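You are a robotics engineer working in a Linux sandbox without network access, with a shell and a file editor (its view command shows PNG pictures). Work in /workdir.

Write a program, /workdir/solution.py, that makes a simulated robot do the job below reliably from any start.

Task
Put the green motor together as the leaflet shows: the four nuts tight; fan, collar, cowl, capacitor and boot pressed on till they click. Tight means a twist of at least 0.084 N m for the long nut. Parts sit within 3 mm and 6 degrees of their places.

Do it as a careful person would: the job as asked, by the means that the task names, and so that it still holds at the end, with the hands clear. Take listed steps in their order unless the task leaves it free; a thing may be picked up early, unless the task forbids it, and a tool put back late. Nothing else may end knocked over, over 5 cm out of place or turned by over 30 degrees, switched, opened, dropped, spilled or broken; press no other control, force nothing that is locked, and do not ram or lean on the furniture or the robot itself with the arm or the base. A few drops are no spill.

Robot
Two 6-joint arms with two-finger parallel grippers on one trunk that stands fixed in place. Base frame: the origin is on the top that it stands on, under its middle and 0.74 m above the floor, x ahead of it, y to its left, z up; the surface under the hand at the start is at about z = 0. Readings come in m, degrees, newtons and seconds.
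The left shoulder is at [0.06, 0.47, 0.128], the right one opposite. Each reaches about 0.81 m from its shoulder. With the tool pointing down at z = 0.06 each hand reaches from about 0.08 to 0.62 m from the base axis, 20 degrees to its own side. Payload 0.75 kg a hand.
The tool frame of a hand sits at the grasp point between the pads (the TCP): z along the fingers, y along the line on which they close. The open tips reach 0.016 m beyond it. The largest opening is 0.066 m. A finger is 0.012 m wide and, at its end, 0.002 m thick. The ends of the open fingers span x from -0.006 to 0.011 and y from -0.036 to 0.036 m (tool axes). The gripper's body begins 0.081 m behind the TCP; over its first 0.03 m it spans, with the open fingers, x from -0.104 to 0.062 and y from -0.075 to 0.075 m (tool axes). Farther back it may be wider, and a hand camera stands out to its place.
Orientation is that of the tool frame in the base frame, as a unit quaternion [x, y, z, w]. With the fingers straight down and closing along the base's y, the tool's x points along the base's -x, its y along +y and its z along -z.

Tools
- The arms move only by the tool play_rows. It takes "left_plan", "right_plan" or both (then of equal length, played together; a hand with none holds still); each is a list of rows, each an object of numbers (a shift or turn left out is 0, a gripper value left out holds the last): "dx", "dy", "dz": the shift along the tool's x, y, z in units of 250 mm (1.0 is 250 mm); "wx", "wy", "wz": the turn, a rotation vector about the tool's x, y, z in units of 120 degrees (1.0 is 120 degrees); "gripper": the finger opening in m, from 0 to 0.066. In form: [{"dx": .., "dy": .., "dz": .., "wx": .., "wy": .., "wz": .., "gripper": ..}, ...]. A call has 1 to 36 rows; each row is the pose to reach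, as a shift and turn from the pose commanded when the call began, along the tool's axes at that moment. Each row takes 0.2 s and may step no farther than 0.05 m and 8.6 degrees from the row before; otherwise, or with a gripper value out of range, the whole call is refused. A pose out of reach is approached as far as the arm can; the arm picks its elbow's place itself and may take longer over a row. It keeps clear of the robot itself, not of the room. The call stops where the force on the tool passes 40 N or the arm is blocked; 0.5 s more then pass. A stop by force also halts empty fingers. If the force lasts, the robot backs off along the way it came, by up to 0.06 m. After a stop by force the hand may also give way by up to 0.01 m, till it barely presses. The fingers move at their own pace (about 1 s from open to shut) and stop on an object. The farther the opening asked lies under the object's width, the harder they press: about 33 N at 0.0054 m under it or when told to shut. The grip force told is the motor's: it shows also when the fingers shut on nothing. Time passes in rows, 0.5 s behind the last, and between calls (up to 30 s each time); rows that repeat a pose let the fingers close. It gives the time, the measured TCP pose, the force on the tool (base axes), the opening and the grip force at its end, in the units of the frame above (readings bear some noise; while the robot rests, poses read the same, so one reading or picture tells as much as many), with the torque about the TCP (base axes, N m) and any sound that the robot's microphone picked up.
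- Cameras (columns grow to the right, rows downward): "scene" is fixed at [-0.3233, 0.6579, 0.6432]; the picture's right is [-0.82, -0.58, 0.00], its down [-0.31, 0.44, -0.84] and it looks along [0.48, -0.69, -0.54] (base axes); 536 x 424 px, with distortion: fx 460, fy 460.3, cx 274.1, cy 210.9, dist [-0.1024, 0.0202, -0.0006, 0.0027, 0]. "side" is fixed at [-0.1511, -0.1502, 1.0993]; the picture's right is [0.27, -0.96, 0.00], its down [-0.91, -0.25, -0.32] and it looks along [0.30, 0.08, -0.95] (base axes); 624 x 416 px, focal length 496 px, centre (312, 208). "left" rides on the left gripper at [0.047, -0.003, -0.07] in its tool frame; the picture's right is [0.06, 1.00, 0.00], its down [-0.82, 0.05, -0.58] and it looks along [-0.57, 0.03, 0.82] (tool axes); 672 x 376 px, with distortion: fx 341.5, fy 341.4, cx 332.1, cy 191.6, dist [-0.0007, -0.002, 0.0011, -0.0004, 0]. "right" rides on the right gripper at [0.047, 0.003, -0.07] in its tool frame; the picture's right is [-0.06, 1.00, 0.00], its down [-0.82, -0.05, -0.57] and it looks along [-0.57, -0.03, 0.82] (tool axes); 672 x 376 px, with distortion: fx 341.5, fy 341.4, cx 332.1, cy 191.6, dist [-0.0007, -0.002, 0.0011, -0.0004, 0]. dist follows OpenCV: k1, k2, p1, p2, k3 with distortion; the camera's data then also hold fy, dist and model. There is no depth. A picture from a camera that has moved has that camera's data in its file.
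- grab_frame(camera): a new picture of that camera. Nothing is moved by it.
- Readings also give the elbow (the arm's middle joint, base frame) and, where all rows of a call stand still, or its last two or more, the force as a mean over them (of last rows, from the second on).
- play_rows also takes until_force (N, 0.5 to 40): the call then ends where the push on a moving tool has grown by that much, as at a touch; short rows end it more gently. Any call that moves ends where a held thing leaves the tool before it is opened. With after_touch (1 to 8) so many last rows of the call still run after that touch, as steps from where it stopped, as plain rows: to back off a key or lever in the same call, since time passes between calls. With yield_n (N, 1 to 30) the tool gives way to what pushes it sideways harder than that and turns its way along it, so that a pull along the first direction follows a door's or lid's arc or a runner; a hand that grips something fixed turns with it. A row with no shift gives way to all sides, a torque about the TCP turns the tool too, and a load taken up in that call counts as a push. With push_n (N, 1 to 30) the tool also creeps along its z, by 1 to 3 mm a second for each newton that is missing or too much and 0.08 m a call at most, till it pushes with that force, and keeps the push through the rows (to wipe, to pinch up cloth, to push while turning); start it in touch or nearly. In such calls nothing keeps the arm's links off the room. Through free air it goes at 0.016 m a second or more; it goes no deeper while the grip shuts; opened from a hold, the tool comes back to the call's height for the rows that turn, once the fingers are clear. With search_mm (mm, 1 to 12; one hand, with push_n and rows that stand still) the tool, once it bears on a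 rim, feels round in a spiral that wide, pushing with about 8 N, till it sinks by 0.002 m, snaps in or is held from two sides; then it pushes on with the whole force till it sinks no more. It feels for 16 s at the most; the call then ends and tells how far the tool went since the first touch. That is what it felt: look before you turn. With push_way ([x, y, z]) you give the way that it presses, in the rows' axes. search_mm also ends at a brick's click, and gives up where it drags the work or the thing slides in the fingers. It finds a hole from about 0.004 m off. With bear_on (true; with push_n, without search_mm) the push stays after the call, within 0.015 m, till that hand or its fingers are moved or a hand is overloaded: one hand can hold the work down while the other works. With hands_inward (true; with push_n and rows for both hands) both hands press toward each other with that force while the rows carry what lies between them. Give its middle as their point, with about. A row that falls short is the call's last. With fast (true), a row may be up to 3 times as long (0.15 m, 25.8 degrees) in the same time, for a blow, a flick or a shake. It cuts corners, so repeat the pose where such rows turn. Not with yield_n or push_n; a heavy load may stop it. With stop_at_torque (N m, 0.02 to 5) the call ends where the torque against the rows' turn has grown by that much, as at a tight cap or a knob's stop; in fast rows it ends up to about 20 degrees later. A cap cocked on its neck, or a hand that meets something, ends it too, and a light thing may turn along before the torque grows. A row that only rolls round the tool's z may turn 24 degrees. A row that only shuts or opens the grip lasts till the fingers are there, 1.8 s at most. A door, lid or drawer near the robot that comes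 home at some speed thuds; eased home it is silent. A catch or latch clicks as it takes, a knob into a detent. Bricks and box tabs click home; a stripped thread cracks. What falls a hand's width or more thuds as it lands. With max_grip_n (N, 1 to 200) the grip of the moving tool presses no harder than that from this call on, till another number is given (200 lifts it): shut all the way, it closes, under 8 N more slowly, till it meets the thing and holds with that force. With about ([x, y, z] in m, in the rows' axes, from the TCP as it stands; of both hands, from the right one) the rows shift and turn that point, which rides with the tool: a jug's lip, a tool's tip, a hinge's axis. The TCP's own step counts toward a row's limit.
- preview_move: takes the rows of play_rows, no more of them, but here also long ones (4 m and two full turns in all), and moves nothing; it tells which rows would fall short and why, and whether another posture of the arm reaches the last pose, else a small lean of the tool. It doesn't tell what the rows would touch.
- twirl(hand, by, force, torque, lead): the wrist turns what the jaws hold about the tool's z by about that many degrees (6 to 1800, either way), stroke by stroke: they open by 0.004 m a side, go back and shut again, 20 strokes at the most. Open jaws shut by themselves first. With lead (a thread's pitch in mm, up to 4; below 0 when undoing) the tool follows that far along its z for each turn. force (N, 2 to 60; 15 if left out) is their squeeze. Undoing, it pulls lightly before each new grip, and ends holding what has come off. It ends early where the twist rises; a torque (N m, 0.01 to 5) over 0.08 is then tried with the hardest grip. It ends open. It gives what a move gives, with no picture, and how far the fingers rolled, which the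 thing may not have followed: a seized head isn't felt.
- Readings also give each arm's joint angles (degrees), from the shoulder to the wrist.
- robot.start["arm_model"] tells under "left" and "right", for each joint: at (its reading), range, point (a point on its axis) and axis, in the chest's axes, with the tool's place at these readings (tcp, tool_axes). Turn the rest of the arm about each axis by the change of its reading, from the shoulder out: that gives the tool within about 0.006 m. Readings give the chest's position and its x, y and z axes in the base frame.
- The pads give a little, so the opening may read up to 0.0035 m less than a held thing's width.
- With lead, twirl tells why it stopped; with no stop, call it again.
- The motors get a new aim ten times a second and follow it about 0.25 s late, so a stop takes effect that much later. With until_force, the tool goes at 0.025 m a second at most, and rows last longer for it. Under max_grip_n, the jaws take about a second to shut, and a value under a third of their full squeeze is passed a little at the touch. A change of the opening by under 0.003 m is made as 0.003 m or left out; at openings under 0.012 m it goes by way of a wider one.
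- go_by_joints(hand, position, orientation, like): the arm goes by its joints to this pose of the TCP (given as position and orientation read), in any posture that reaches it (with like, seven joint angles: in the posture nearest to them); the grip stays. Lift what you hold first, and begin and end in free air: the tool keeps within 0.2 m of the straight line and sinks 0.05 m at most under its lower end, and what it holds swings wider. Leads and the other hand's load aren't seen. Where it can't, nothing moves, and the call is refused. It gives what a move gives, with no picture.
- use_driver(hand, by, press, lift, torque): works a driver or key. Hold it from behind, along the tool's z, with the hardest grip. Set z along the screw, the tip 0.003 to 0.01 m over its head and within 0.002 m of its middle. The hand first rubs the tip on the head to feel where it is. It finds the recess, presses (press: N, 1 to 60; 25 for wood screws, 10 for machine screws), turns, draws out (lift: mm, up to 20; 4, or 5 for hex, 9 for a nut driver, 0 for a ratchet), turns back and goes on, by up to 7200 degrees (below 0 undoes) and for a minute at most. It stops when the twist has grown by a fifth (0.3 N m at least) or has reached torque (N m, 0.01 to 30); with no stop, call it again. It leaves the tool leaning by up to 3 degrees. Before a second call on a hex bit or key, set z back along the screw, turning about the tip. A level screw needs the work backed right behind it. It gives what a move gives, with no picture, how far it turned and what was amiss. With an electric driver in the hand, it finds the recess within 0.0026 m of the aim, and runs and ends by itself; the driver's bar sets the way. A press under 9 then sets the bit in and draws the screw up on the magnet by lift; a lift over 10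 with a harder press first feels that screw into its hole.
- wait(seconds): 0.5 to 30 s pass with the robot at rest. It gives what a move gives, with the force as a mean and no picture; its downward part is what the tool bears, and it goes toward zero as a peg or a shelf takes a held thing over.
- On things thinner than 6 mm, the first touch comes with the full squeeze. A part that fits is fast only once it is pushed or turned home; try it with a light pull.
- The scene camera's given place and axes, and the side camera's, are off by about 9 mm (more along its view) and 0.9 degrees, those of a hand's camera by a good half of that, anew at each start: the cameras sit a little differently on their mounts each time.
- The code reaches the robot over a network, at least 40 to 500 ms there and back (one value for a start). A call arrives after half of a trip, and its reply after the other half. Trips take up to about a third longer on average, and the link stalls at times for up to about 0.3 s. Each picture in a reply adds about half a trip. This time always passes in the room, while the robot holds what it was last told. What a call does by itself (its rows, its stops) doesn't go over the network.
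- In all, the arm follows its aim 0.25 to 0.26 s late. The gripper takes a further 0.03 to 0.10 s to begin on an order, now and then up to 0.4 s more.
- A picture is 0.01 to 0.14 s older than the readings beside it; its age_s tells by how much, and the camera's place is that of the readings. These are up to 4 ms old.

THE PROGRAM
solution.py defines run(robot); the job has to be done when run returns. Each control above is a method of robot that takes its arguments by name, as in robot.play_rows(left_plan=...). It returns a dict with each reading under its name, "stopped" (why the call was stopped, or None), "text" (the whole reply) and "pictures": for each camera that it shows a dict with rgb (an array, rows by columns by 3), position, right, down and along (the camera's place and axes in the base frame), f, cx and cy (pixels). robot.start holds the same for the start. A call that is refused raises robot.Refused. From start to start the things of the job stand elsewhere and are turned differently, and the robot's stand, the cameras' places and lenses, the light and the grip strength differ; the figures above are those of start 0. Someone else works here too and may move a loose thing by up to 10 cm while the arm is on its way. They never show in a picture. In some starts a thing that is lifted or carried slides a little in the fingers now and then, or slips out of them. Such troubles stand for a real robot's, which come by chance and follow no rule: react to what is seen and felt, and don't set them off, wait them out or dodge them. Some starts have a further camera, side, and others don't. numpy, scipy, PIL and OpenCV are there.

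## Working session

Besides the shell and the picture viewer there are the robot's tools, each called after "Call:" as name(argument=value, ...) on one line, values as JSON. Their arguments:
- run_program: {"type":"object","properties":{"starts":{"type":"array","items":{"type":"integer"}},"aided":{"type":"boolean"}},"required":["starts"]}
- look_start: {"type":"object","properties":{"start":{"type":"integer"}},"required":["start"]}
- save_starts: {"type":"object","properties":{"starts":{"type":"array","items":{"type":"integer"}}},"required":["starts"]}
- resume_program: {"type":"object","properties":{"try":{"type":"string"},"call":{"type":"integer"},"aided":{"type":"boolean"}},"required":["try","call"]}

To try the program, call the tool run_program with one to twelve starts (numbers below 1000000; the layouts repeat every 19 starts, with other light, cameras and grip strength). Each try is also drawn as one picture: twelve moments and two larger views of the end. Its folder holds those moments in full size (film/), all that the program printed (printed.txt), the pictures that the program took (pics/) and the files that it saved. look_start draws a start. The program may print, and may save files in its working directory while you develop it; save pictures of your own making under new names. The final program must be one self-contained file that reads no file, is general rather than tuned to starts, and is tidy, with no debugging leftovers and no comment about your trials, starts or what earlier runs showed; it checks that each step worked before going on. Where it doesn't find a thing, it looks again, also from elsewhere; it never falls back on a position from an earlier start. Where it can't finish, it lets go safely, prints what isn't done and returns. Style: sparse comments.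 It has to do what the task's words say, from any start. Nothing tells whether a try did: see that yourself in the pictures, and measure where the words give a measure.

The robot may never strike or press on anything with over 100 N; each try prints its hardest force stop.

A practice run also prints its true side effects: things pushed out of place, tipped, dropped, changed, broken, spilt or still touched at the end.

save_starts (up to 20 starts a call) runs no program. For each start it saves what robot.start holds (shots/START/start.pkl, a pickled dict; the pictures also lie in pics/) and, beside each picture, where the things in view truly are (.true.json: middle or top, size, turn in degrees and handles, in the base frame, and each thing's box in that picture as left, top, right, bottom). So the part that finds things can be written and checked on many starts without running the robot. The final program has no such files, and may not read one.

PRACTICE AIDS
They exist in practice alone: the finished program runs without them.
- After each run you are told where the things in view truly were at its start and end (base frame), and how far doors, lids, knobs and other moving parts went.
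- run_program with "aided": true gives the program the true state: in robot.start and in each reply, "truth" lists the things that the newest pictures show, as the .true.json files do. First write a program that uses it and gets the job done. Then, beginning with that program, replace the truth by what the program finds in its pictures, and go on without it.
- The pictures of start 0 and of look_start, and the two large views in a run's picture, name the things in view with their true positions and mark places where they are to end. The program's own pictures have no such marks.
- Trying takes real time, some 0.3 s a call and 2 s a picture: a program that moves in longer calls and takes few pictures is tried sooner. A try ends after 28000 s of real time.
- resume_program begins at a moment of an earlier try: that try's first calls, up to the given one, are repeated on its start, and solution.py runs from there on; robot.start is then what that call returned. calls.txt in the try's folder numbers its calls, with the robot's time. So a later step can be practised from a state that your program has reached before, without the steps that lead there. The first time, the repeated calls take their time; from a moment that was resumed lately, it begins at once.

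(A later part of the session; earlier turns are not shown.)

```bash
cd /workdir; cat src/g_scene.py
```

```text
# ---------------------------------------------------------------- looking about

LOOSE = (BLOCK, ROTOR, SHIELD, COWL, FAN, BOOT, CAPACITOR, BEARING, SLINGER, SEAL, COLLAR, SPACER, NUT)


class Bench:
    """Both arms and what they know of the bench."""

    def __init__(self, robot):
        self.robot = robot
        self.world = World()
        self.arms = [Arm(robot, side, self.world.filter) for side in SIDES]
        self.left, self.right = self.arms
        self.housing = self.cup = None
        self.lens, self.random = {}, np.random.default_rng(0)
        for kind in LOOSE + (NUT,) * 3:
            self.world.add(kind, pose(), "lost")

    def outward(self, arm, point):
        return heading(point[:2] - arm.chain.shoulder[:2])

    def park(self, arm):
        home = arm.chain.tool(arm.home)
        if norm((arm.tool - home)[:3, 3]) > 30:
            self.travel(arm, home)

    def travel(self, arm, goal, grip=None, skip=()):
        """Takes a hand to a pose round whatever is in the way."""
        other = self.arms[arm is self.left]
        if norm((other.tool - goal)[:3, 3]) < 380 and not other.held:
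            self.park(other)
        stretches = Room(self.world, skip).route(arm, goal, max(arm.width, grip or 0))
        if stretches is None:
            raise Trouble("no free way for the %s hand" % arm.side)
        rows = [row for stretch in stretches for row in arm.paced(stretch, 20 if arm.load > 0.3 else 28)]
        arm.follow(rows or [arm.chain.joints(goal)], grip)

    def look(self, arm, discover=True):
        view = arm.picture()
        view.gripped = arm.held and self.feel(view)
        self.study(view, discover)
        return view

    def feel(self, view):
        """Fits the held part in a picture, also where it has slid or swung; tells whether it was found."""
        arm, best = view.arm, None
        kind, view.screens = arm.held.kind, view.screens[:1]
        others = self.world.in_front(view, kind, arm.seen)
        pivot = inverse(arm.grip) @ pose((kind.pad, 0, TIP - 4))

        def spread_of(slip, slide, swing):
            own = variances(slip, 0.4, slip, 0.5, swing, min(swing, 5))
            return transfer(pivot) @ own @ transfer(pivot).T + variances(0, 0, slide, 0, 0, 0)

        def fitted(start, *spread):
            """A fit with its merit; a part neither climbs nor hangs below the fingers, and a long slide needs a clear picture."""
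            fit = locate(view, kind, start, spread_of(*spread), others)
            move = view.camera[:3, :3] @ (carry(fit.place, kind.middle) - carry(arm.seen, kind.middle))
            possible = move[2] < 6 and carry(arm.mount @ fit.place, kind.cloud)[:, 2].min() < TIP + 1
            fit.merit = fit.score * possible - 0.12 * ramp(norm(move), 2, 6)
            note("feel", kind.name, spread[0], fit.score, fit.paint, step_between(arm.grip, arm.mount @ fit.place))  # dev
            return fit

        for k, spread in enumerate(((0.5, 0.4, 1), (1.2, 3, 4), (3.5, 4, 14), (2, 3, 8), (1, 1.5, 3))):
            fit = fitted(best.place if k > 2 else arm.seen, *spread)
            if best is None or fit.merit > 0 and fit.score > best.score + (0.08 if k < 3 else 0.04):
                best = fit
            if best.score > 0.72:
                break
        for swing in (25, -25, 50, -50, 75, -75) * (best.score < 0.5 or kind is ROTOR.lying):
            fit = fitted(arm.seen @ pivot @ pose(axes=ry(swing)) @ inverse(pivot), 2, 3, 10)
            if fit.merit > 0.44 and fit.score > best.score:
                best = fit
        note_fit(view, arm.held, best)  # dev
        if best.merit > 0.44:
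            arm.seen = best.place
        arm.aim(view)
        return best.merit > 0.44

    def study(self, view, discover=True):
        """Brings everything that a picture shows up to date."""
        world = self.world
        view.clutter = world.shapes(view, world.present())
        distance = lambda thing: norm(thing.middle - view.camera[:3, 3])
        for thing in sorted(world.present(), key=lambda t: distance(t) / t.kind.size):
            kind, middle = thing.kind, carry(inverse(view.camera), thing.middle)
            size = kind.size * view.focal[0] / distance(thing)
            if kind is LEAFLET or thing in view.fits or middle[2] < 20 or size < 9 or not view.inside(view.project(middle), -size):
                continue
            loose = thing.state == "loose"
            if loose and thing.fallen and kind.twin and size > 22:
                world.either_way(view, thing)
            fit = world.match(view, thing)
            shown = fit.count > 20 and (fit.share > 0.25 or fit.count > 50)
            good = shown and (fit.support > 0.55 and fit.merit > (0.9 if thing.missed else 0.72) if loose else fit.score > 0.55)
            good = good and world.accept(view, thing, fit)
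            if not good and loose and fit.share > 0.5 and size > (13 if thing.fallen else 22):
                wide = world.match(view, thing, variances(4, 4, 2, 1, 1, 5))
                wide = world.askew(view, thing, wide) if thing.fallen else wide
                note("wide", kind.name, fit.score, wide.score, wide.merit, wide.askew, step_between(thing.pose, view.camera @ wide.place))  # dev
                if wide.merit > 0.95 and wide.share > 0.5:
                    thing.pose = view.camera @ wide.place if wide.askew else thing.pose
                    world.filter.reset(thing, leaning(kind) if wide.askew else STANDING + variances(0, 0, 1, 0, 0, 0))
                    fit, good = wide, world.accept(view, thing, wide)
            if good:
                view.fits[thing], thing.missed = fit, False
                sight = lambda eye: unit(eye - thing.middle)
                if thing.glimpse is None or fit.merit > 0.9 and size > 13 and sight(thing.glimpse) @ sight(view.camera[:3, 3]) < 0.96:
                    thing.glimpse, thing.last = None, thing.middle
            elif loose and fit.share > 0.8 and size > 13:
                world.miss(thing)
            if loose and shown and fit.merit < 0.95:
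                view.doubts[thing] = fit.merit
            note_fit(view, thing, fit)  # dev
        if discover:
            self.find_more(view)
        note_view(self, view)  # dev

    @contextmanager
    def recall(self, view):
        """Puts an earlier picture where the arm is now known to have stood."""
        arm, now = view.arm, view.arm.q
        arm.stand(view.q)
        arm.aim(view)
        yield view
        arm.stand(now)

    def find_more(self, view):
        world = self.world
        (block,), (rotor,) = world.of(BLOCK), world.of(ROTOR)
        for fit in world.discover(view, STAND)[:1] if rotor.missed else ():
            world.put(block, BLOCK, upright(view.camera @ fit.place))
            world.accept(view, block, fit)
            world.put(rotor, ROTOR, shifted(block.pose, ROTOR_IN_BLOCK * UP), variances(2, 2, 0.3, 1, 1, 0.1))
            note("found stand", block.pose[:2, 3], fit.score, fit.paint)  # dev
        for kind in filter(self.lacking, LOOSE):
            gone = [t for t in world.of(kind) if t.missed and t.last is not None]
            fallen = any(t.fallen for t in gone)
            stances = [kind] * (kind is not BLOCK or not rotor.missed) + [kind.lying] * bool(gone) + [kind.inverted] * fallen
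            if kind is ROTOR:
                found = world.scan(view) if gone else []
            else:
                found = [(fit, stance) for stance in filter(None, stances) for fit in world.discover(view, stance, fallen)]
            for fit, stance in sorted(found, key=lambda pair: -pair[0].merit):
                self.enter(view, stance, fit)

    def enter(self, view, kind, fit):
        """Books a fit as a part that is lacking, also in place of another that suits the picture less."""
        world, place = self.world, view.camera @ fit.place
        place = place if fit.askew else upright(place, world.ground(place[:3, 3]) * (kind.size < 35))
        gap = lambda thing: norm((thing.pose - place)[:2, 3])
        beaten = [t for t, merit in view.doubts.items() if gap(t) < 0.3 * (kind.width + t.kind.width) and merit < fit.merit - 0.12]
        taken = Room(world, beaten + [t for t in world.things if t.missed]).points - place[:3, 3]
        mistakes = sum(other is kind and norm(carry(place, kind.middle) - spot) < 8 for other, spot in world.decoys)
        sight = view.camera[:3, 3] - carry(place, kind.middle)
        if unit(sight)[2] < 0.5 or kind.size * view.focal[0] / norm(sight) < (10 if kind.on_side else 8):
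            return
        beside = norm(taken[np.abs(taken[:, 2] - 10) < 8, :2], axis=1).min(initial=99) - 0.3 * kind.width
        if fit.merit < 0.8 + 0.15 * mistakes or (world.gap(carry(place, kind.height * UP)) < 6 if fit.askew else beside < 2):
            return
        for thing in beaten:
            note("beaten", thing.kind.name, view.doubts[thing])  # dev
            thing.state, thing.missed = "lost", True
        for thing in sorted((t for t in world.of(kind) if t.missed), key=lambda t: 20 if t.last is None else norm(t.last - place[:3, 3]))[:1]:
            note("found", kind.name, type(kind).__name__, place[:3, 3], heading(place[:, 0]), lean_of(place), fit.score, fit.paint)  # dev
            world.put(thing, kind, place, leaning(kind) if fit.askew else STANDING, view.camera[:3, 3])
            view.doubts.pop(thing, None)
            if fit.merit < 0.95:
                view.doubts[thing] = fit.merit
            if world.accept(view, thing, fit):
                view.fits[thing] = fit

    def calibrate(self, arm):
        """Learns the errors of an arm from its fingers and from views of the housing."""
        world, views, mounted = self.world, [], 0
        for bearing, radius, level in ((77, 300, 270), (60, 300, 290), (92, 300, 290), (75, 220, 330), (75, 370, 290)):
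            self.travel(arm, arm.station(bearing, radius, level, 5), OPEN)
            view = self.lens[arm.side] = arm.picture()
            if not mounted:
                arm.mount = inverse(arm.nominal.tool(arm.q)) @ view.told
                mounted += world.calibrate_mount(view)
                arm.aim(view)
            fit = next((f for f in world.discover(view, HOUSING) if f.score > 0.66), None) if not self.housing else None
            if fit:
                place = upright(view.camera @ fit.place)
                place = place @ pose(axes=rz(-90 * round(heading(place[:, 0]) / 90)))
                self.housing = world.add(HOUSING, place, "fixed", variances(30, 30, 0.1, 0.05, 0.05, 10))
                fit = world.match(view, self.housing)
            elif self.housing:
                fit = max((world.match(view, self.housing, variances([spread] * 3, [spread / 10] * 3))
                           for spread in (0, 3, 8)), key=lambda f: f.score)
            note("first look", arm.side, mounted, fit and fit.score)  # dev
            if mounted and fit and fit.score > 0.66 and world.accept(view, self.housing, fit):
                break
        else:
            raise Trouble("the housing was not found")
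        centre = self.housing.pose[:3, 3]
        yaw = self.outward(arm, centre)
        for back, level, roll, tilt in ((75, 225, 0, 0), (45, 215, 45, 10), (45, 215, -45, 10), (125, 220, 0, 20)):
            self.travel(arm, pose(centre - around(back, yaw + roll) + level * UP, pointing(yaw + roll, tilt)))
            views.append(self.look(arm, discover=False))
        return views

    def find_cup(self, views):
        spots = [self.housing.pose @ pose(around(CUP_RADIUS, angle)) for angle in range(0, 360, 90)]
        merits = np.zeros(4)
        for view in views:
            for i, spot in enumerate(spots):
                place = inverse(view.camera) @ spot
                fit = locate(view, CUP, place, variances(0.7, 0.7, 0.7, 0.3, 0.3, 0.3), self.world.in_front(view, CUP, place))
                merits[i] += fit.count * (fit.score - 0.5)
        note("cup", merits)  # dev
        if merits.max() < 10:
            raise Trouble("the capacitor's cup was not found")
        self.cup = self.world.add(CUP, spots[merits.argmax()], "fixed")
        self.world.filter.reset(self.cup, variances(0.4, 0.4, 0.3, 0.05, 0.05, 0.05), self.housing)

    def find_leaflet(self, views):
        """Places the leaflet where its border has paper inside and something darker outside."""
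        share = np.linspace(-1, 1, 9)
        border = np.array([(210 * s, 0) for s in share[1:-1]] * 2 + [(210 * w, 130 + 110 * s) for w in (-1, 1) for s in share])
        inward = np.array([(0, 1)] * 14 + [(1, 0)] * 9 + [(-1, 0)] * 9)
        board = np.array([(0, 1, 0), unit((135, 0, 265))])

        def pixels(view, poses, own):
            flat = (own[:, 0] + 1j * own[:, 1]) * np.exp(1j * np.radians(poses[:, 2:])) + poses[:, :1] + 1j * poses[:, 1:2]
            seen = carry(inverse(view.camera), np.dstack([flat.real, flat.imag, own[:, 2] + 0 * flat.real]))
            return np.where(seen[..., 2:] > 30, view.project(seen), -9).astype(np.float32)

        def merit(poses, depth):
            total = np.zeros(len(poses))
            for view in views:
                light = ramp(view.tones[2] * (view.tones[1] < 0.3), 1.1, 1.3)
                layers = np.float32(np.dstack([light, ~view.cover(view.screens, 4)]))
                for batch in np.array_split(np.arange(len(poses)), 12):
                    inner, outer = (cv2.remap(layers, pixels(view, poses[batch], (border + by * inward) @ board), None,
                                              cv2.INTER_NEAREST) for by in (depth, -depth))
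                    total[batch] += ((inner - outer)[..., 0] * (inner * outer)[..., 1]).sum(1)
            return total

        poses = np.mgrid[220:520:10.0, -220:221:12.0, -24:25:4.0].reshape(3, -1).T
        best = poses[merit(poses, 11).argmax()]
        poses = best + np.mgrid[-16:17:2.0, -18:19:3.0, -5:5.1:1.0].reshape(3, -1).T
        merits = merit(poses, 4)
        x, y, yaw = poses[merits.argmax()]
        note("leaflet", x, y, yaw, merits.max())  # dev
        if merits.max() > 10:
            self.world.add(LEAFLET, pose((x, y, 0), rz(yaw)), "fixed")

    def survey(self):
        for arm in self.arms:
            arm.sync()
        for arm in self.arms:
            arm.follow(arm.paced(np.linspace(arm.joints, arm.home, 30)), OPEN)
        views = []
        for arm in (self.right, self.left):
            views += self.calibrate(arm)
            self.park(arm)
        for view in views:
            view.camera = view.arm.chain.tool(view.q + view.arm.deviation(view.q)) @ view.arm.mount
        self.find_cup(views)
        self.find_leaflet(views)
        for view in views:
            with self.recall(view):
                self.study(view)
        self.seek(LOOSE, views)

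    def watch(self, point, count=3, distances=(60, 110)):
        """Gives pictures of a point, each from another side."""
        used = []
        for _ in range(count):
            room, options = Room(self.world), []
            for arm, yaw, back in itertools.product(self.arms, range(0, 360, 20), distances):
                axes = pointing(yaw, 5)
                tool = pose(point - axes @ (-back / 1.6, 0, back), axes)
                if not arm.held and arm.reach(tool) is not None and room.clearance(tool, OPEN) > 12:
                    camera = tool @ arm.mount
                    hidden_share = screened([(t.kind.solids, inverse(camera) @ t.pose) for t in self.world.present()],
                                            carry(inverse(camera), point + around(14, range(0, 360, 45), 3))).mean()
                    novelty = min([abs(wrap(yaw - other)) for other in used] + [70])
                    options.append((norm((tool - arm.tool)[:3, 3]) / 5 + back / 3 + 100 * hidden_share - 2 * novelty, yaw, arm, tool))
            if not options:
                return
            _, yaw, arm, tool = min(options, key=lambda option: option[0])
            used.append(yaw)
            self.travel(arm, tool, OPEN)
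            yield self.look(arm)

    def confirm(self, thing):
        """Takes a closer look at a thing that has been seen only once."""
        for _ in self.watch(thing.middle, 2, (100, 140)):
            if thing.glimpse is None or thing.missed:
                return
        self.world.miss(thing)

    def lacking(self, kind):
        return any(thing.missed for thing in self.world.of(kind))

    def coverage(self, view, spots):
        """How well a picture would show a small thing at each of these spots."""
        seen = carry(inverse(view.camera), spots)
        pixels = view.project(seen)
        shown = view.inside(pixels, 20) & (seen[:, 2] > 50)
        mask = view.cover(view.screens + self.world.shapes(view, [t for t in self.world.present() if t.kind.height > 20]), 12)
        shown[shown] = ~mask[tuple(pixels[shown].astype(int).T[::-1])]
        return shown * ramp(norm(seen, axis=1), 460, 300) * ramp((view.camera[2, 3]) / norm(seen, axis=1), 0.55, 0.8)

    def seek(self, kinds, views=(), most=16):
        """Looks at what has been seen least of the bench till all things of these kinds are found."""
        spots = np.mgrid[-130:445:12.0, -528:529:12.0, 8:9].reshape(3, -1).T
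        unseen = np.where(cKDTree(Room.FIXED).query(spots)[0] > 15, 1.0, 0.0)
        for view in views:
            unseen *= 1 - 0.85 * self.coverage(view, spots)
        for _ in range(most):
            wanted = [kind for kind in kinds if self.lacking(kind)]
            if not wanted:
                return True
            likely = np.where((np.abs(spots[:, 1]) < 420) & (spots[:, 0] < 390), 1.0, 0.2)
            for thing in self.world.things:
                if thing.kind.base in wanted and thing.missed and thing.last is not None:
                    away = norm((spots - thing.last)[:, :2], axis=1)
                    likely += 20 * np.exp(-(away / 110) ** 4) + 4 * np.exp(-(away / 220) ** 2)
            options, room = [], Room(self.world)
            for arm in [arm for arm in self.arms if not arm.held]:
                view = copy.copy(self.lens[arm.side])
                view.screens = [(fingers(OPEN), inverse(arm.mount))]
                grid = itertools.product(range(-5, 135, 15), range(140, 540, 65), (-60, 0, 60))
                for bearing, radius, roll in list(grid) + self.random.uniform(-1, 1, 3) * (7, 30, 25):
                    tool = arm.station(bearing, radius, 215 + 45 * self.lacking(ROTOR), -10, roll)
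                    if arm.reach(tool) is not None and norm(tool - arm.tool) > 15 and room.clearance(tool, OPEN) > 22:
                        view.camera = tool @ arm.mount
                        gain = (likely * unseen * self.coverage(view, spots)).sum()
                        options.append((gain / (1 + norm((tool - arm.tool)[:3, 3]) / 900), arm, tool))
            _, arm, tool = max(options, key=lambda option: option[0])
            note("seek", [k.name for k in wanted], arm.side, tool[:3, 3], _)  # dev
            self.travel(arm, tool, OPEN)
            unseen *= 1 - 0.85 * self.coverage(self.look(arm), spots)
        return False
```

```bash
cd /workdir; cat src/h_hand.py
```

```text
# ---------------------------------------------------------------- taking and putting down

TILTS = (0, 10, 20, -10, 30, -20, 40, -28)
HOVER = 45.0
SEAL_HELD = 19.35


def openings(kind):
    """Openings with which to come down on a thing: a roomy one and one for tight corners."""
    return min(kind.width + 16, OPEN), kind.width + 7


def grasp_at(kind, yaw, tilt):
    """The tool's pose in the frame of a thing that it grasps."""
    axes, sine = pointing(yaw, tilt), np.sin(np.radians(tilt))
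    flat = kind.height < 20 and not kind.on_side
    tips = rz(yaw) @ ((10 if kind.wall else 4 * flat) * sine, kind.wall, kind.tips + 5.2 * abs(sine) * flat)
    return pose(tips + (kind.hold, 0, 0) - axes @ (kind.pad, 0, TIP), axes)


def righted(kind, grip):
    """The stance that lies a quarter turn nearer to upright, and a held part's pose as such."""
    grip = grip @ pose(axes=rz(180 * (kind.period == 180 and grip[2, 0] > 0))) @ kind.turned
    if kind.on_side:
        return kind.base, grip
    return kind.base.lying, grip @ pose(axes=rz(heading(grip[2]))) @ inverse(kind.base.lying.turned)


def effort(arm, tools):
    """How awkward it is to pass through these poses; infinite if it cannot be done."""
    joints = []
    for tool in tools:
        joints.append(arm.reach(tool))
        if joints[-1] is None or abs(joints[-1][5] - joints[0][5]) > 180:
            return np.inf
    failed = sum(norm(tools[0] - other) < 25 and norm(step_between(tools[0], other)) < 25 for other in arm.failures)
    strain = lambda q: max(0, 50 - q[2], q[2] - 140) / 12 + max(0, 20 - q[4], q[4] - 110) / 5
    return 4 * failed + max(abs(q[5]) / 110 + abs(q[3]) / 40 + strain(q) for q in joints)


def easiest(arm, options, room, width, bound=np.inf, extra=lambda key: 0):
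    """The effort and the key of the best among runs of poses, allowing for the room round them."""
    queue = sorted((effort(arm, tools) + extra(key), 0, key) for key, tools in options.items())
    while queue and queue[0][0] < bound:
        cost, checks, key = heapq.heappop(queue)
        if checks == 2:
            return cost, key
        gap = min(arm.leeway(options[key][0], width), 14.0) if checks else 14.0
        for tool in () if checks else options[key]:
            gap = room.clearance(tool, width, most=gap) if gap > 2 else gap
        if gap > 2:
            heapq.heappush(queue, (cost + (14 - gap) / 3, checks + 1, key))
    return np.inf, None


class Hands(Bench):
    """Picks parts up and sets them down."""

    def grasp(self, arm, kind, place, tilt, room, bound=np.inf, yaws=None):
        """The effort and the tool's pose of the best grasp with this tilt."""
        skew = lambda yaw: abs(wrap(yaw - 30, 60)) / 7 * (kind is NUT)
        yaws = yaws or range(0, 360, 180 if kind.on_side else 10)
        tools = {yaw: place @ grasp_at(kind, yaw, tilt) for yaw in yaws if skew(yaw) < 3}
        options = {yaw: (tool, backed(tool, HOVER), shifted(tool, 35 * UP)) for yaw, tool in tools.items()}
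        for extra, width in zip((0, 4), openings(kind)):
            cost, yaw = easiest(arm, options, room, width, bound - extra, skew)
            if yaw is not None:
                break
        return cost + extra, tools.get(yaw)

    def upending(self, kind, place, room, bound=np.inf):
        """The effort, arm and grasp that best take a fallen thing with the hand tilted far, a lying one from its top end."""
        best = (bound, None, None)
        for arm, tilt in itertools.product(self.arms, (44, 38, -35, -29) if kind.on_side else (44, -35)):
            extra = (44 - abs(tilt)) / 6
            yaws = kind.on_side and range(180 * (tilt > 0), 180 * (tilt > 0) + 360, kind.period)
            cost, tool = self.grasp(arm, kind, place, tilt, room, best[0] - extra, yaws)
            if tool is not None:
                best = cost + extra, arm, tool
        return best

    def delivery(self, arm, kind, grip, stations, room, bound=np.inf, keyed=True):
        """The effort and the part's turn with which it best passes through these poses."""
        yaws = range(0, 360, kind.period if keyed and (kind is SHIELD or kind.on_side) else 10)
        options = {yaw: [place @ pose(axes=rz(yaw)) @ inverse(grip) for place in stations] for yaw in yaws}
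        return easiest(arm, options, room, kind.width + 9, bound)

    def choose(self, thing, stations, tilts):
        """The effort, arm and grasp that best take a thing to its stations."""
        room, best = Room(self.world, [thing]), (np.inf, None, None)
        for tilt, arm in itertools.product(tilts, self.arms):
            cost = abs(tilt - 5) / 12
            taking, tool = self.grasp(arm, thing.kind, thing.pose, tilt, room, best[0] - cost)
            if tool is not None:
                cost += taking
                cost += self.delivery(arm, thing.kind, inverse(tool) @ thing.pose, stations, room, best[0] - cost)[0]
                if cost < best[0]:
                    best = cost, arm, tool
        return best

    def free_spots(self, thing):
        """Upright poses on the bench with room round them, the roomiest first."""
        points = Room(self.world, [thing]).points[:, :2]
        spots = np.mgrid[-15:331:15.0, -360:361:15.0].reshape(2, -1).T
        gaps = np.minimum(cKDTree(points).query(spots)[0] - thing.kind.radius, 60)
        return [(gap, pose((*spot, 0))) for gap, spot in sorted(zip(gaps, spots.tolist()), reverse=True) if gap > 18]

    def approach(self, arm, thing, tool, width):
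        """Takes the hand down to a pose at a thing, correcting by sight; gives that pose as it now stands."""
        kind, planned = thing.kind, thing.pose

        def goal():
            keyed, moved = kind is NUT or kind.on_side, step_between(planned, thing.pose)
            if thing.kind is not kind or norm(moved[:3]) > 12 or keyed and abs(moved[5]) > 35:
                raise Trouble("the %s is not as it had been" % kind.name)
            if keyed:
                return upright(thing.pose, thing.pose[2, 3]) @ inverse(planned) @ tool
            return shifted(tool, (thing.pose - planned)[:3, 3])

        arm.failures.append(tool)
        self.travel(arm, backed(tool, HOVER), width and max(width, min(kind.width + 16, OPEN) * (thing.state == "loose")))
        for gap in (14 + kind.height - kind.tips if kind.height < 30 else 20, 0):
            view = self.look(arm)
            if thing not in view.fits and thing.state != "placed" and (gap or width):
                self.world.miss(thing)
                raise Trouble("the %s was not where it had been" % kind.name)
            if Room(self.world, [thing]).clearance(goal(), width) < 0:
                raise Trouble("something is in the way of the %s" % kind.name)
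            if not gap and arm.width > width + 3:
                arm.open_to(width)
                arm.glide(backed(goal(), 4 + kind.height - kind.tips if kind.height < 30 else 12), 5.0)
                arm.settle(backed(goal(), norm((goal() - arm.tool)[:3, 3])), (PAD, 0, TIP), (0.8, 1.5, 1.5, 3))
            arm.glide(backed(goal(), gap), 5.0)
        return goal

    def clasp(self, arm, thing, tool):
        """Closes the fingers on a thing with the grasp that was planned for it."""
        kind, (wide, narrow) = thing.kind, openings(thing.kind)
        width = wide if min(Room(self.world, [thing]).clearance(tool, wide), arm.leeway(tool, wide)) > 2 else narrow
        goal = self.approach(arm, thing, tool, width)
        within = (1.0 if kind.base is NUT else 1.4, 0.9 if kind.height < 20 else 2.0, 1.5, 3.0)
        arm.settle(goal(), (PAD, 0, TIP), within)
        self.look(arm, discover=False)
        arm.settle(goal(), (PAD, 0, TIP), 1.2 * np.array(within))
        grip = inverse(arm.tool) @ thing.pose
        if kind.base is SEAL:
            arm.pinch(SEAL_HELD)
            grip = inverse(arm.tool) @ thing.pose
        else:
            arm.open_to(0, kind.squeeze)
        note("closed", kind.name, arm.width, arm.reply[arm.side + "_finger_force"], grip[:3, 3])  # dev
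        if not min(kind.width, kind.base.width) - 4.5 < arm.width < kind.width + 2.5 + 3 * bool(kind.wall):
            arm.open_to(width)
            if thing.state != "placed":
                self.world.miss(thing)
            raise Trouble("the fingers missed the %s" % kind.name)
        grip[1, 3] -= carry(grip, (kind.hold, 0, kind.tips))[1] + kind.wall
        if kind.base is NUT and arm.width < NUT.width + 0.3:
            grip = grip @ kind.turned
            grip = grip @ pose(axes=rz(wrap(heading(grip[1]), 60))) @ inverse(kind.turned)
        arm.held, arm.seen, arm.gauge, arm.slipped, thing.state = thing, inverse(arm.mount) @ grip, kind.width, False, "held"

    def take(self, arm, thing, tool, lift=35 * UP):
        self.clasp(arm, thing, tool)
        arm.load = thing.kind.mass
        arm.glide(shifted(arm.tool, lift), 6.0, free=False)
        self.inspect(arm)
        arm.failures.pop()

    def stand_up(self, thing):
        """Turns a fallen part a quarter toward upright, after moving it to where there is room for that if need be.

        The rotor is lifted by its shaft till it hangs, and stays in the hand.
        """
        kind, onward = thing.kind, lambda spot, room, bound: self.upending(thing.kind, spot, room, bound)[0]
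        _, arm, tool = self.upending(kind, thing.pose, Room(self.world, [thing]))
        if arm is None:
            if not self.relay(thing, onward) and not self.drag(thing):
                raise Trouble("the %s cannot be stood up" % kind.name)
            return
        note("stand up", kind.name, type(kind).__name__, arm.side, _, 180 - lean_of(tool), arm.chain.joints(tool))  # dev
        self.take(arm, thing, tool, thing.pose[:3, :3] @ (-60, 0, 160) if kind.base is ROTOR else 35 * UP)
        thing.kind, grip = righted(kind, arm.grip)
        arm.seen = inverse(arm.mount) @ grip
        if kind.base is not ROTOR:
            self.set_down(arm, self.landing(thing, [(0, arm, grip)], onward)[1] if thing.kind.on_side else None)

    def inspect(self, arm):
        if not self.look(arm).gripped:
            arm.open_to(0, arm.held.kind.squeeze)
            raise Trouble("the %s is not in the fingers as it should be" % arm.held.kind.name)

    def let_go(self, arm):
        """Opens the fingers and books the part as standing on the bench under them."""
        thing, arm.held, arm.load = arm.held, None, 0.0
        place = upright(arm.tool @ arm.grip, ROTOR_IN_BLOCK * (thing.kind is ROTOR))
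        self.world.put(thing, thing.kind, place, variances(2, 2, 0.1, 0.1, 0.1, 8))
        thing.missed, thing.fallen = arm.slipped, thing.fallen or arm.slipped
        arm.open_to(arm.gauge + 10)

    def rise(self, arm):
        """Takes a hand straight up out of wherever it has got to, or else back along its fingers."""
        room, tool = Room(self.world), arm.tool
        height = next((h for h in range(25, 150, 10) if room.clearance(shifted(tool, h * UP), arm.width, arm.burden) > 5), 35)
        for goal in (shifted(tool, height * UP), backed(tool, HOVER + 20)):
            with suppress(Trouble):
                arm.glide(goal, 5.0, free=False)
                return arm.sync()

    def set_down(self, arm, given=None):
        """Stands the held part on a spot that is given or near, as level as the hand allows; the rotor in its block."""
        thing, room = arm.held, Room(self.world)
        merit = lambda option: option[0] - norm((option[1] - arm.tool)[:2, 3]) / 8
        spots = [given] * (given is not None) + [s for _, s in sorted(self.free_spots(thing), key=merit, reverse=True)[:120:4]]
        if thing.kind is ROTOR:
            spots = [shifted(self.world.of(BLOCK)[0].pose, ROTOR_IN_BLOCK * UP)]

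        def grip():
            axis = np.cross(arm.grip[:3, 2], -UP)
            return pose(arm.grip[:3, 3], turn(unit(axis) * min(lean, 180 - lean_of(arm.grip))) @ arm.grip[:3, :3])

        def tool(height):
            place = spot @ pose(axes=rz(yaw)) @ inverse(grip())
            return shifted(place, (spot[2, 3] + height - carry(place @ arm.grip, thing.kind.cloud)[:, 2].min()) * UP)

        for lean, spot in itertools.product((0, 6, 12, 18, 25, 35, 90), spots):
            yaw = self.delivery(arm, thing.kind, grip(), [shifted(spot, h * UP) for h in (0, 30)], room, keyed=spot is given)[1]
            if yaw is not None and room.route(arm, tool(30), arm.width):
                break
        else:
            raise Trouble("the %s cannot be set down" % thing.kind.name)
        note("set down", lean, spot[:2, 3], 180 - lean_of(tool(0)), arm.chain.joints(tool(0)))  # dev
        self.travel(arm, tool(30))
        self.look(arm)
        if thing.kind is ROTOR:
            arm.settle(tool(26), arm.grip[:3, 3], (0.7, 2, 1.5, 8))
        arm.glide(tool(4), 6.0)
        arm.glide(tool(-1), 2.0, free=False)
        self.let_go(arm)
        arm.glide(shifted(backed(arm.tool, 25), 15 * UP))
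        self.look(arm)

    def landing(self, thing, ways, onward):
        """Picks one of these ways (effort, arm, grip) and the free spot from which a thing then goes on most easily."""
        kind, room, best = thing.kind, Room(self.world, [thing]), (np.inf, None, None)
        spots = [spot for spot in self.free_spots(thing) if abs(spot[1][1, 3]) < 200 and ways]
        for (gap, spot), yaw in itertools.product(spots[:40:3] + spots[40::7], range(0, kind.period, 60) if kind.on_side else [0]):
            spot = spot @ pose(axes=rz(yaw))
            bound = best[0] - ways[0][0] - (60 - gap) / 20
            further = onward(spot, room, bound)
            for way in ways * bool(further < bound):
                cost, arm, grip = way
                cost += further + (60 - gap) / 20
                cost += self.delivery(arm, kind, grip, [spot, shifted(spot, 30 * UP)], room, best[0] - cost)[0]
                if cost < best[0]:
                    best = cost, way, spot
        return best[1:]

    def relay(self, thing, onward):
        """Moves a thing to a spot from which it can go on; tells whether there was a way."""
        room = Room(self.world, [thing])
        grasps = [(*self.grasp(arm, thing.kind, thing.pose, tilt, room), arm) for arm in self.arms for tilt in TILTS]
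        ways = [(cost, arm, inverse(tool) @ thing.pose) for cost, tool, arm in grasps if tool is not None]
        way, spot = self.landing(thing, sorted(ways, key=lambda way: way[0])[:3], onward)
        if way:
            _, arm, grip = way
            note("relay", _, arm.side, 180 - lean_of(grip), spot[:2, 3])  # dev
            self.take(arm, thing, thing.pose @ inverse(grip))
            self.set_down(arm, spot)
        return bool(way)

    def drag(self, thing, bound=np.inf):
        """Draws a flat thing out of a corner with the shut fingers on top of it; tells whether there was a way."""
        kind, room, best = thing.kind, Room(self.world, [thing]), (bound,)
        heights = room.points[:, 2] - thing.pose[2, 3]
        low, high = (cKDTree(room.points[(heights > 0.8) & (heights < level), :2]) for level in (kind.height + 3, 200))
        moves = []
        for way, length in itertools.product(range(0, 360, 15), (25, 40, 55)):
            track = thing.pose[:2, 3] + around(np.linspace(0, length, 8), [way] * 8)[:, :2]
            gaps = low.query(track)[0] - kind.radius
            if gaps.min() > min(gaps[0], 3) - 0.7 and gaps[-1] > 6:
                moves.append((high.query(track[-1])[0] - length / 10, way, length))
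        for _, way, length in sorted(moves, reverse=True)[:8]:
            move = around(length, way)
            onward = min(self.grasp(arm, kind, shifted(thing.pose, move), tilt, room, 9)[0] for arm in self.arms for tilt in TILTS)
            tools = {}
            for yaw, tilt in itertools.product(range(0, 360, 10), (20, -20, 30, -28, 40)):
                axes = pointing(yaw, tilt)
                corner = axes @ (PAD + 4 * np.sign(tilt), 0, TIP)
                tools[yaw, tilt] = pose(thing.pose[:3, 3] + (kind.height + 3) * UP - corner, axes)
            options = {key: (tool, backed(tool, HOVER), shifted(tool, move - 6 * UP)) for key, tool in tools.items()}
            for arm in self.arms:
                cost, key = easiest(arm, options, room, 0)
                if cost + min(onward, 20) < best[0]:
                    best = cost + min(onward, 20), arm, tools[key], move
        if best[0] == bound or kind.height > 25:
            return False
        cost, arm, tool, move = best
        note("drag", cost, arm.side, 180 - lean_of(tool), move)  # dev
        arm.open_to(0)
        tool = self.approach(arm, thing, tool, 0)()
        arm.settle(tool, (PAD, 0, TIP), (1.5, 1.5, 3, 5))
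        arm.plunge((PAD, 0, TIP), 8)
        arm.glide(shifted(tool, move - 8 * UP), 3.0, start=shifted(tool, -8 * UP), free=False)
        place = shifted(thing.pose, move)
        self.world.put(thing, kind, upright(place, self.world.ground(place[:3, 3])))
        self.rise(arm)
        arm.open_to(OPEN / 2)
        self.look(arm)
        return True
```

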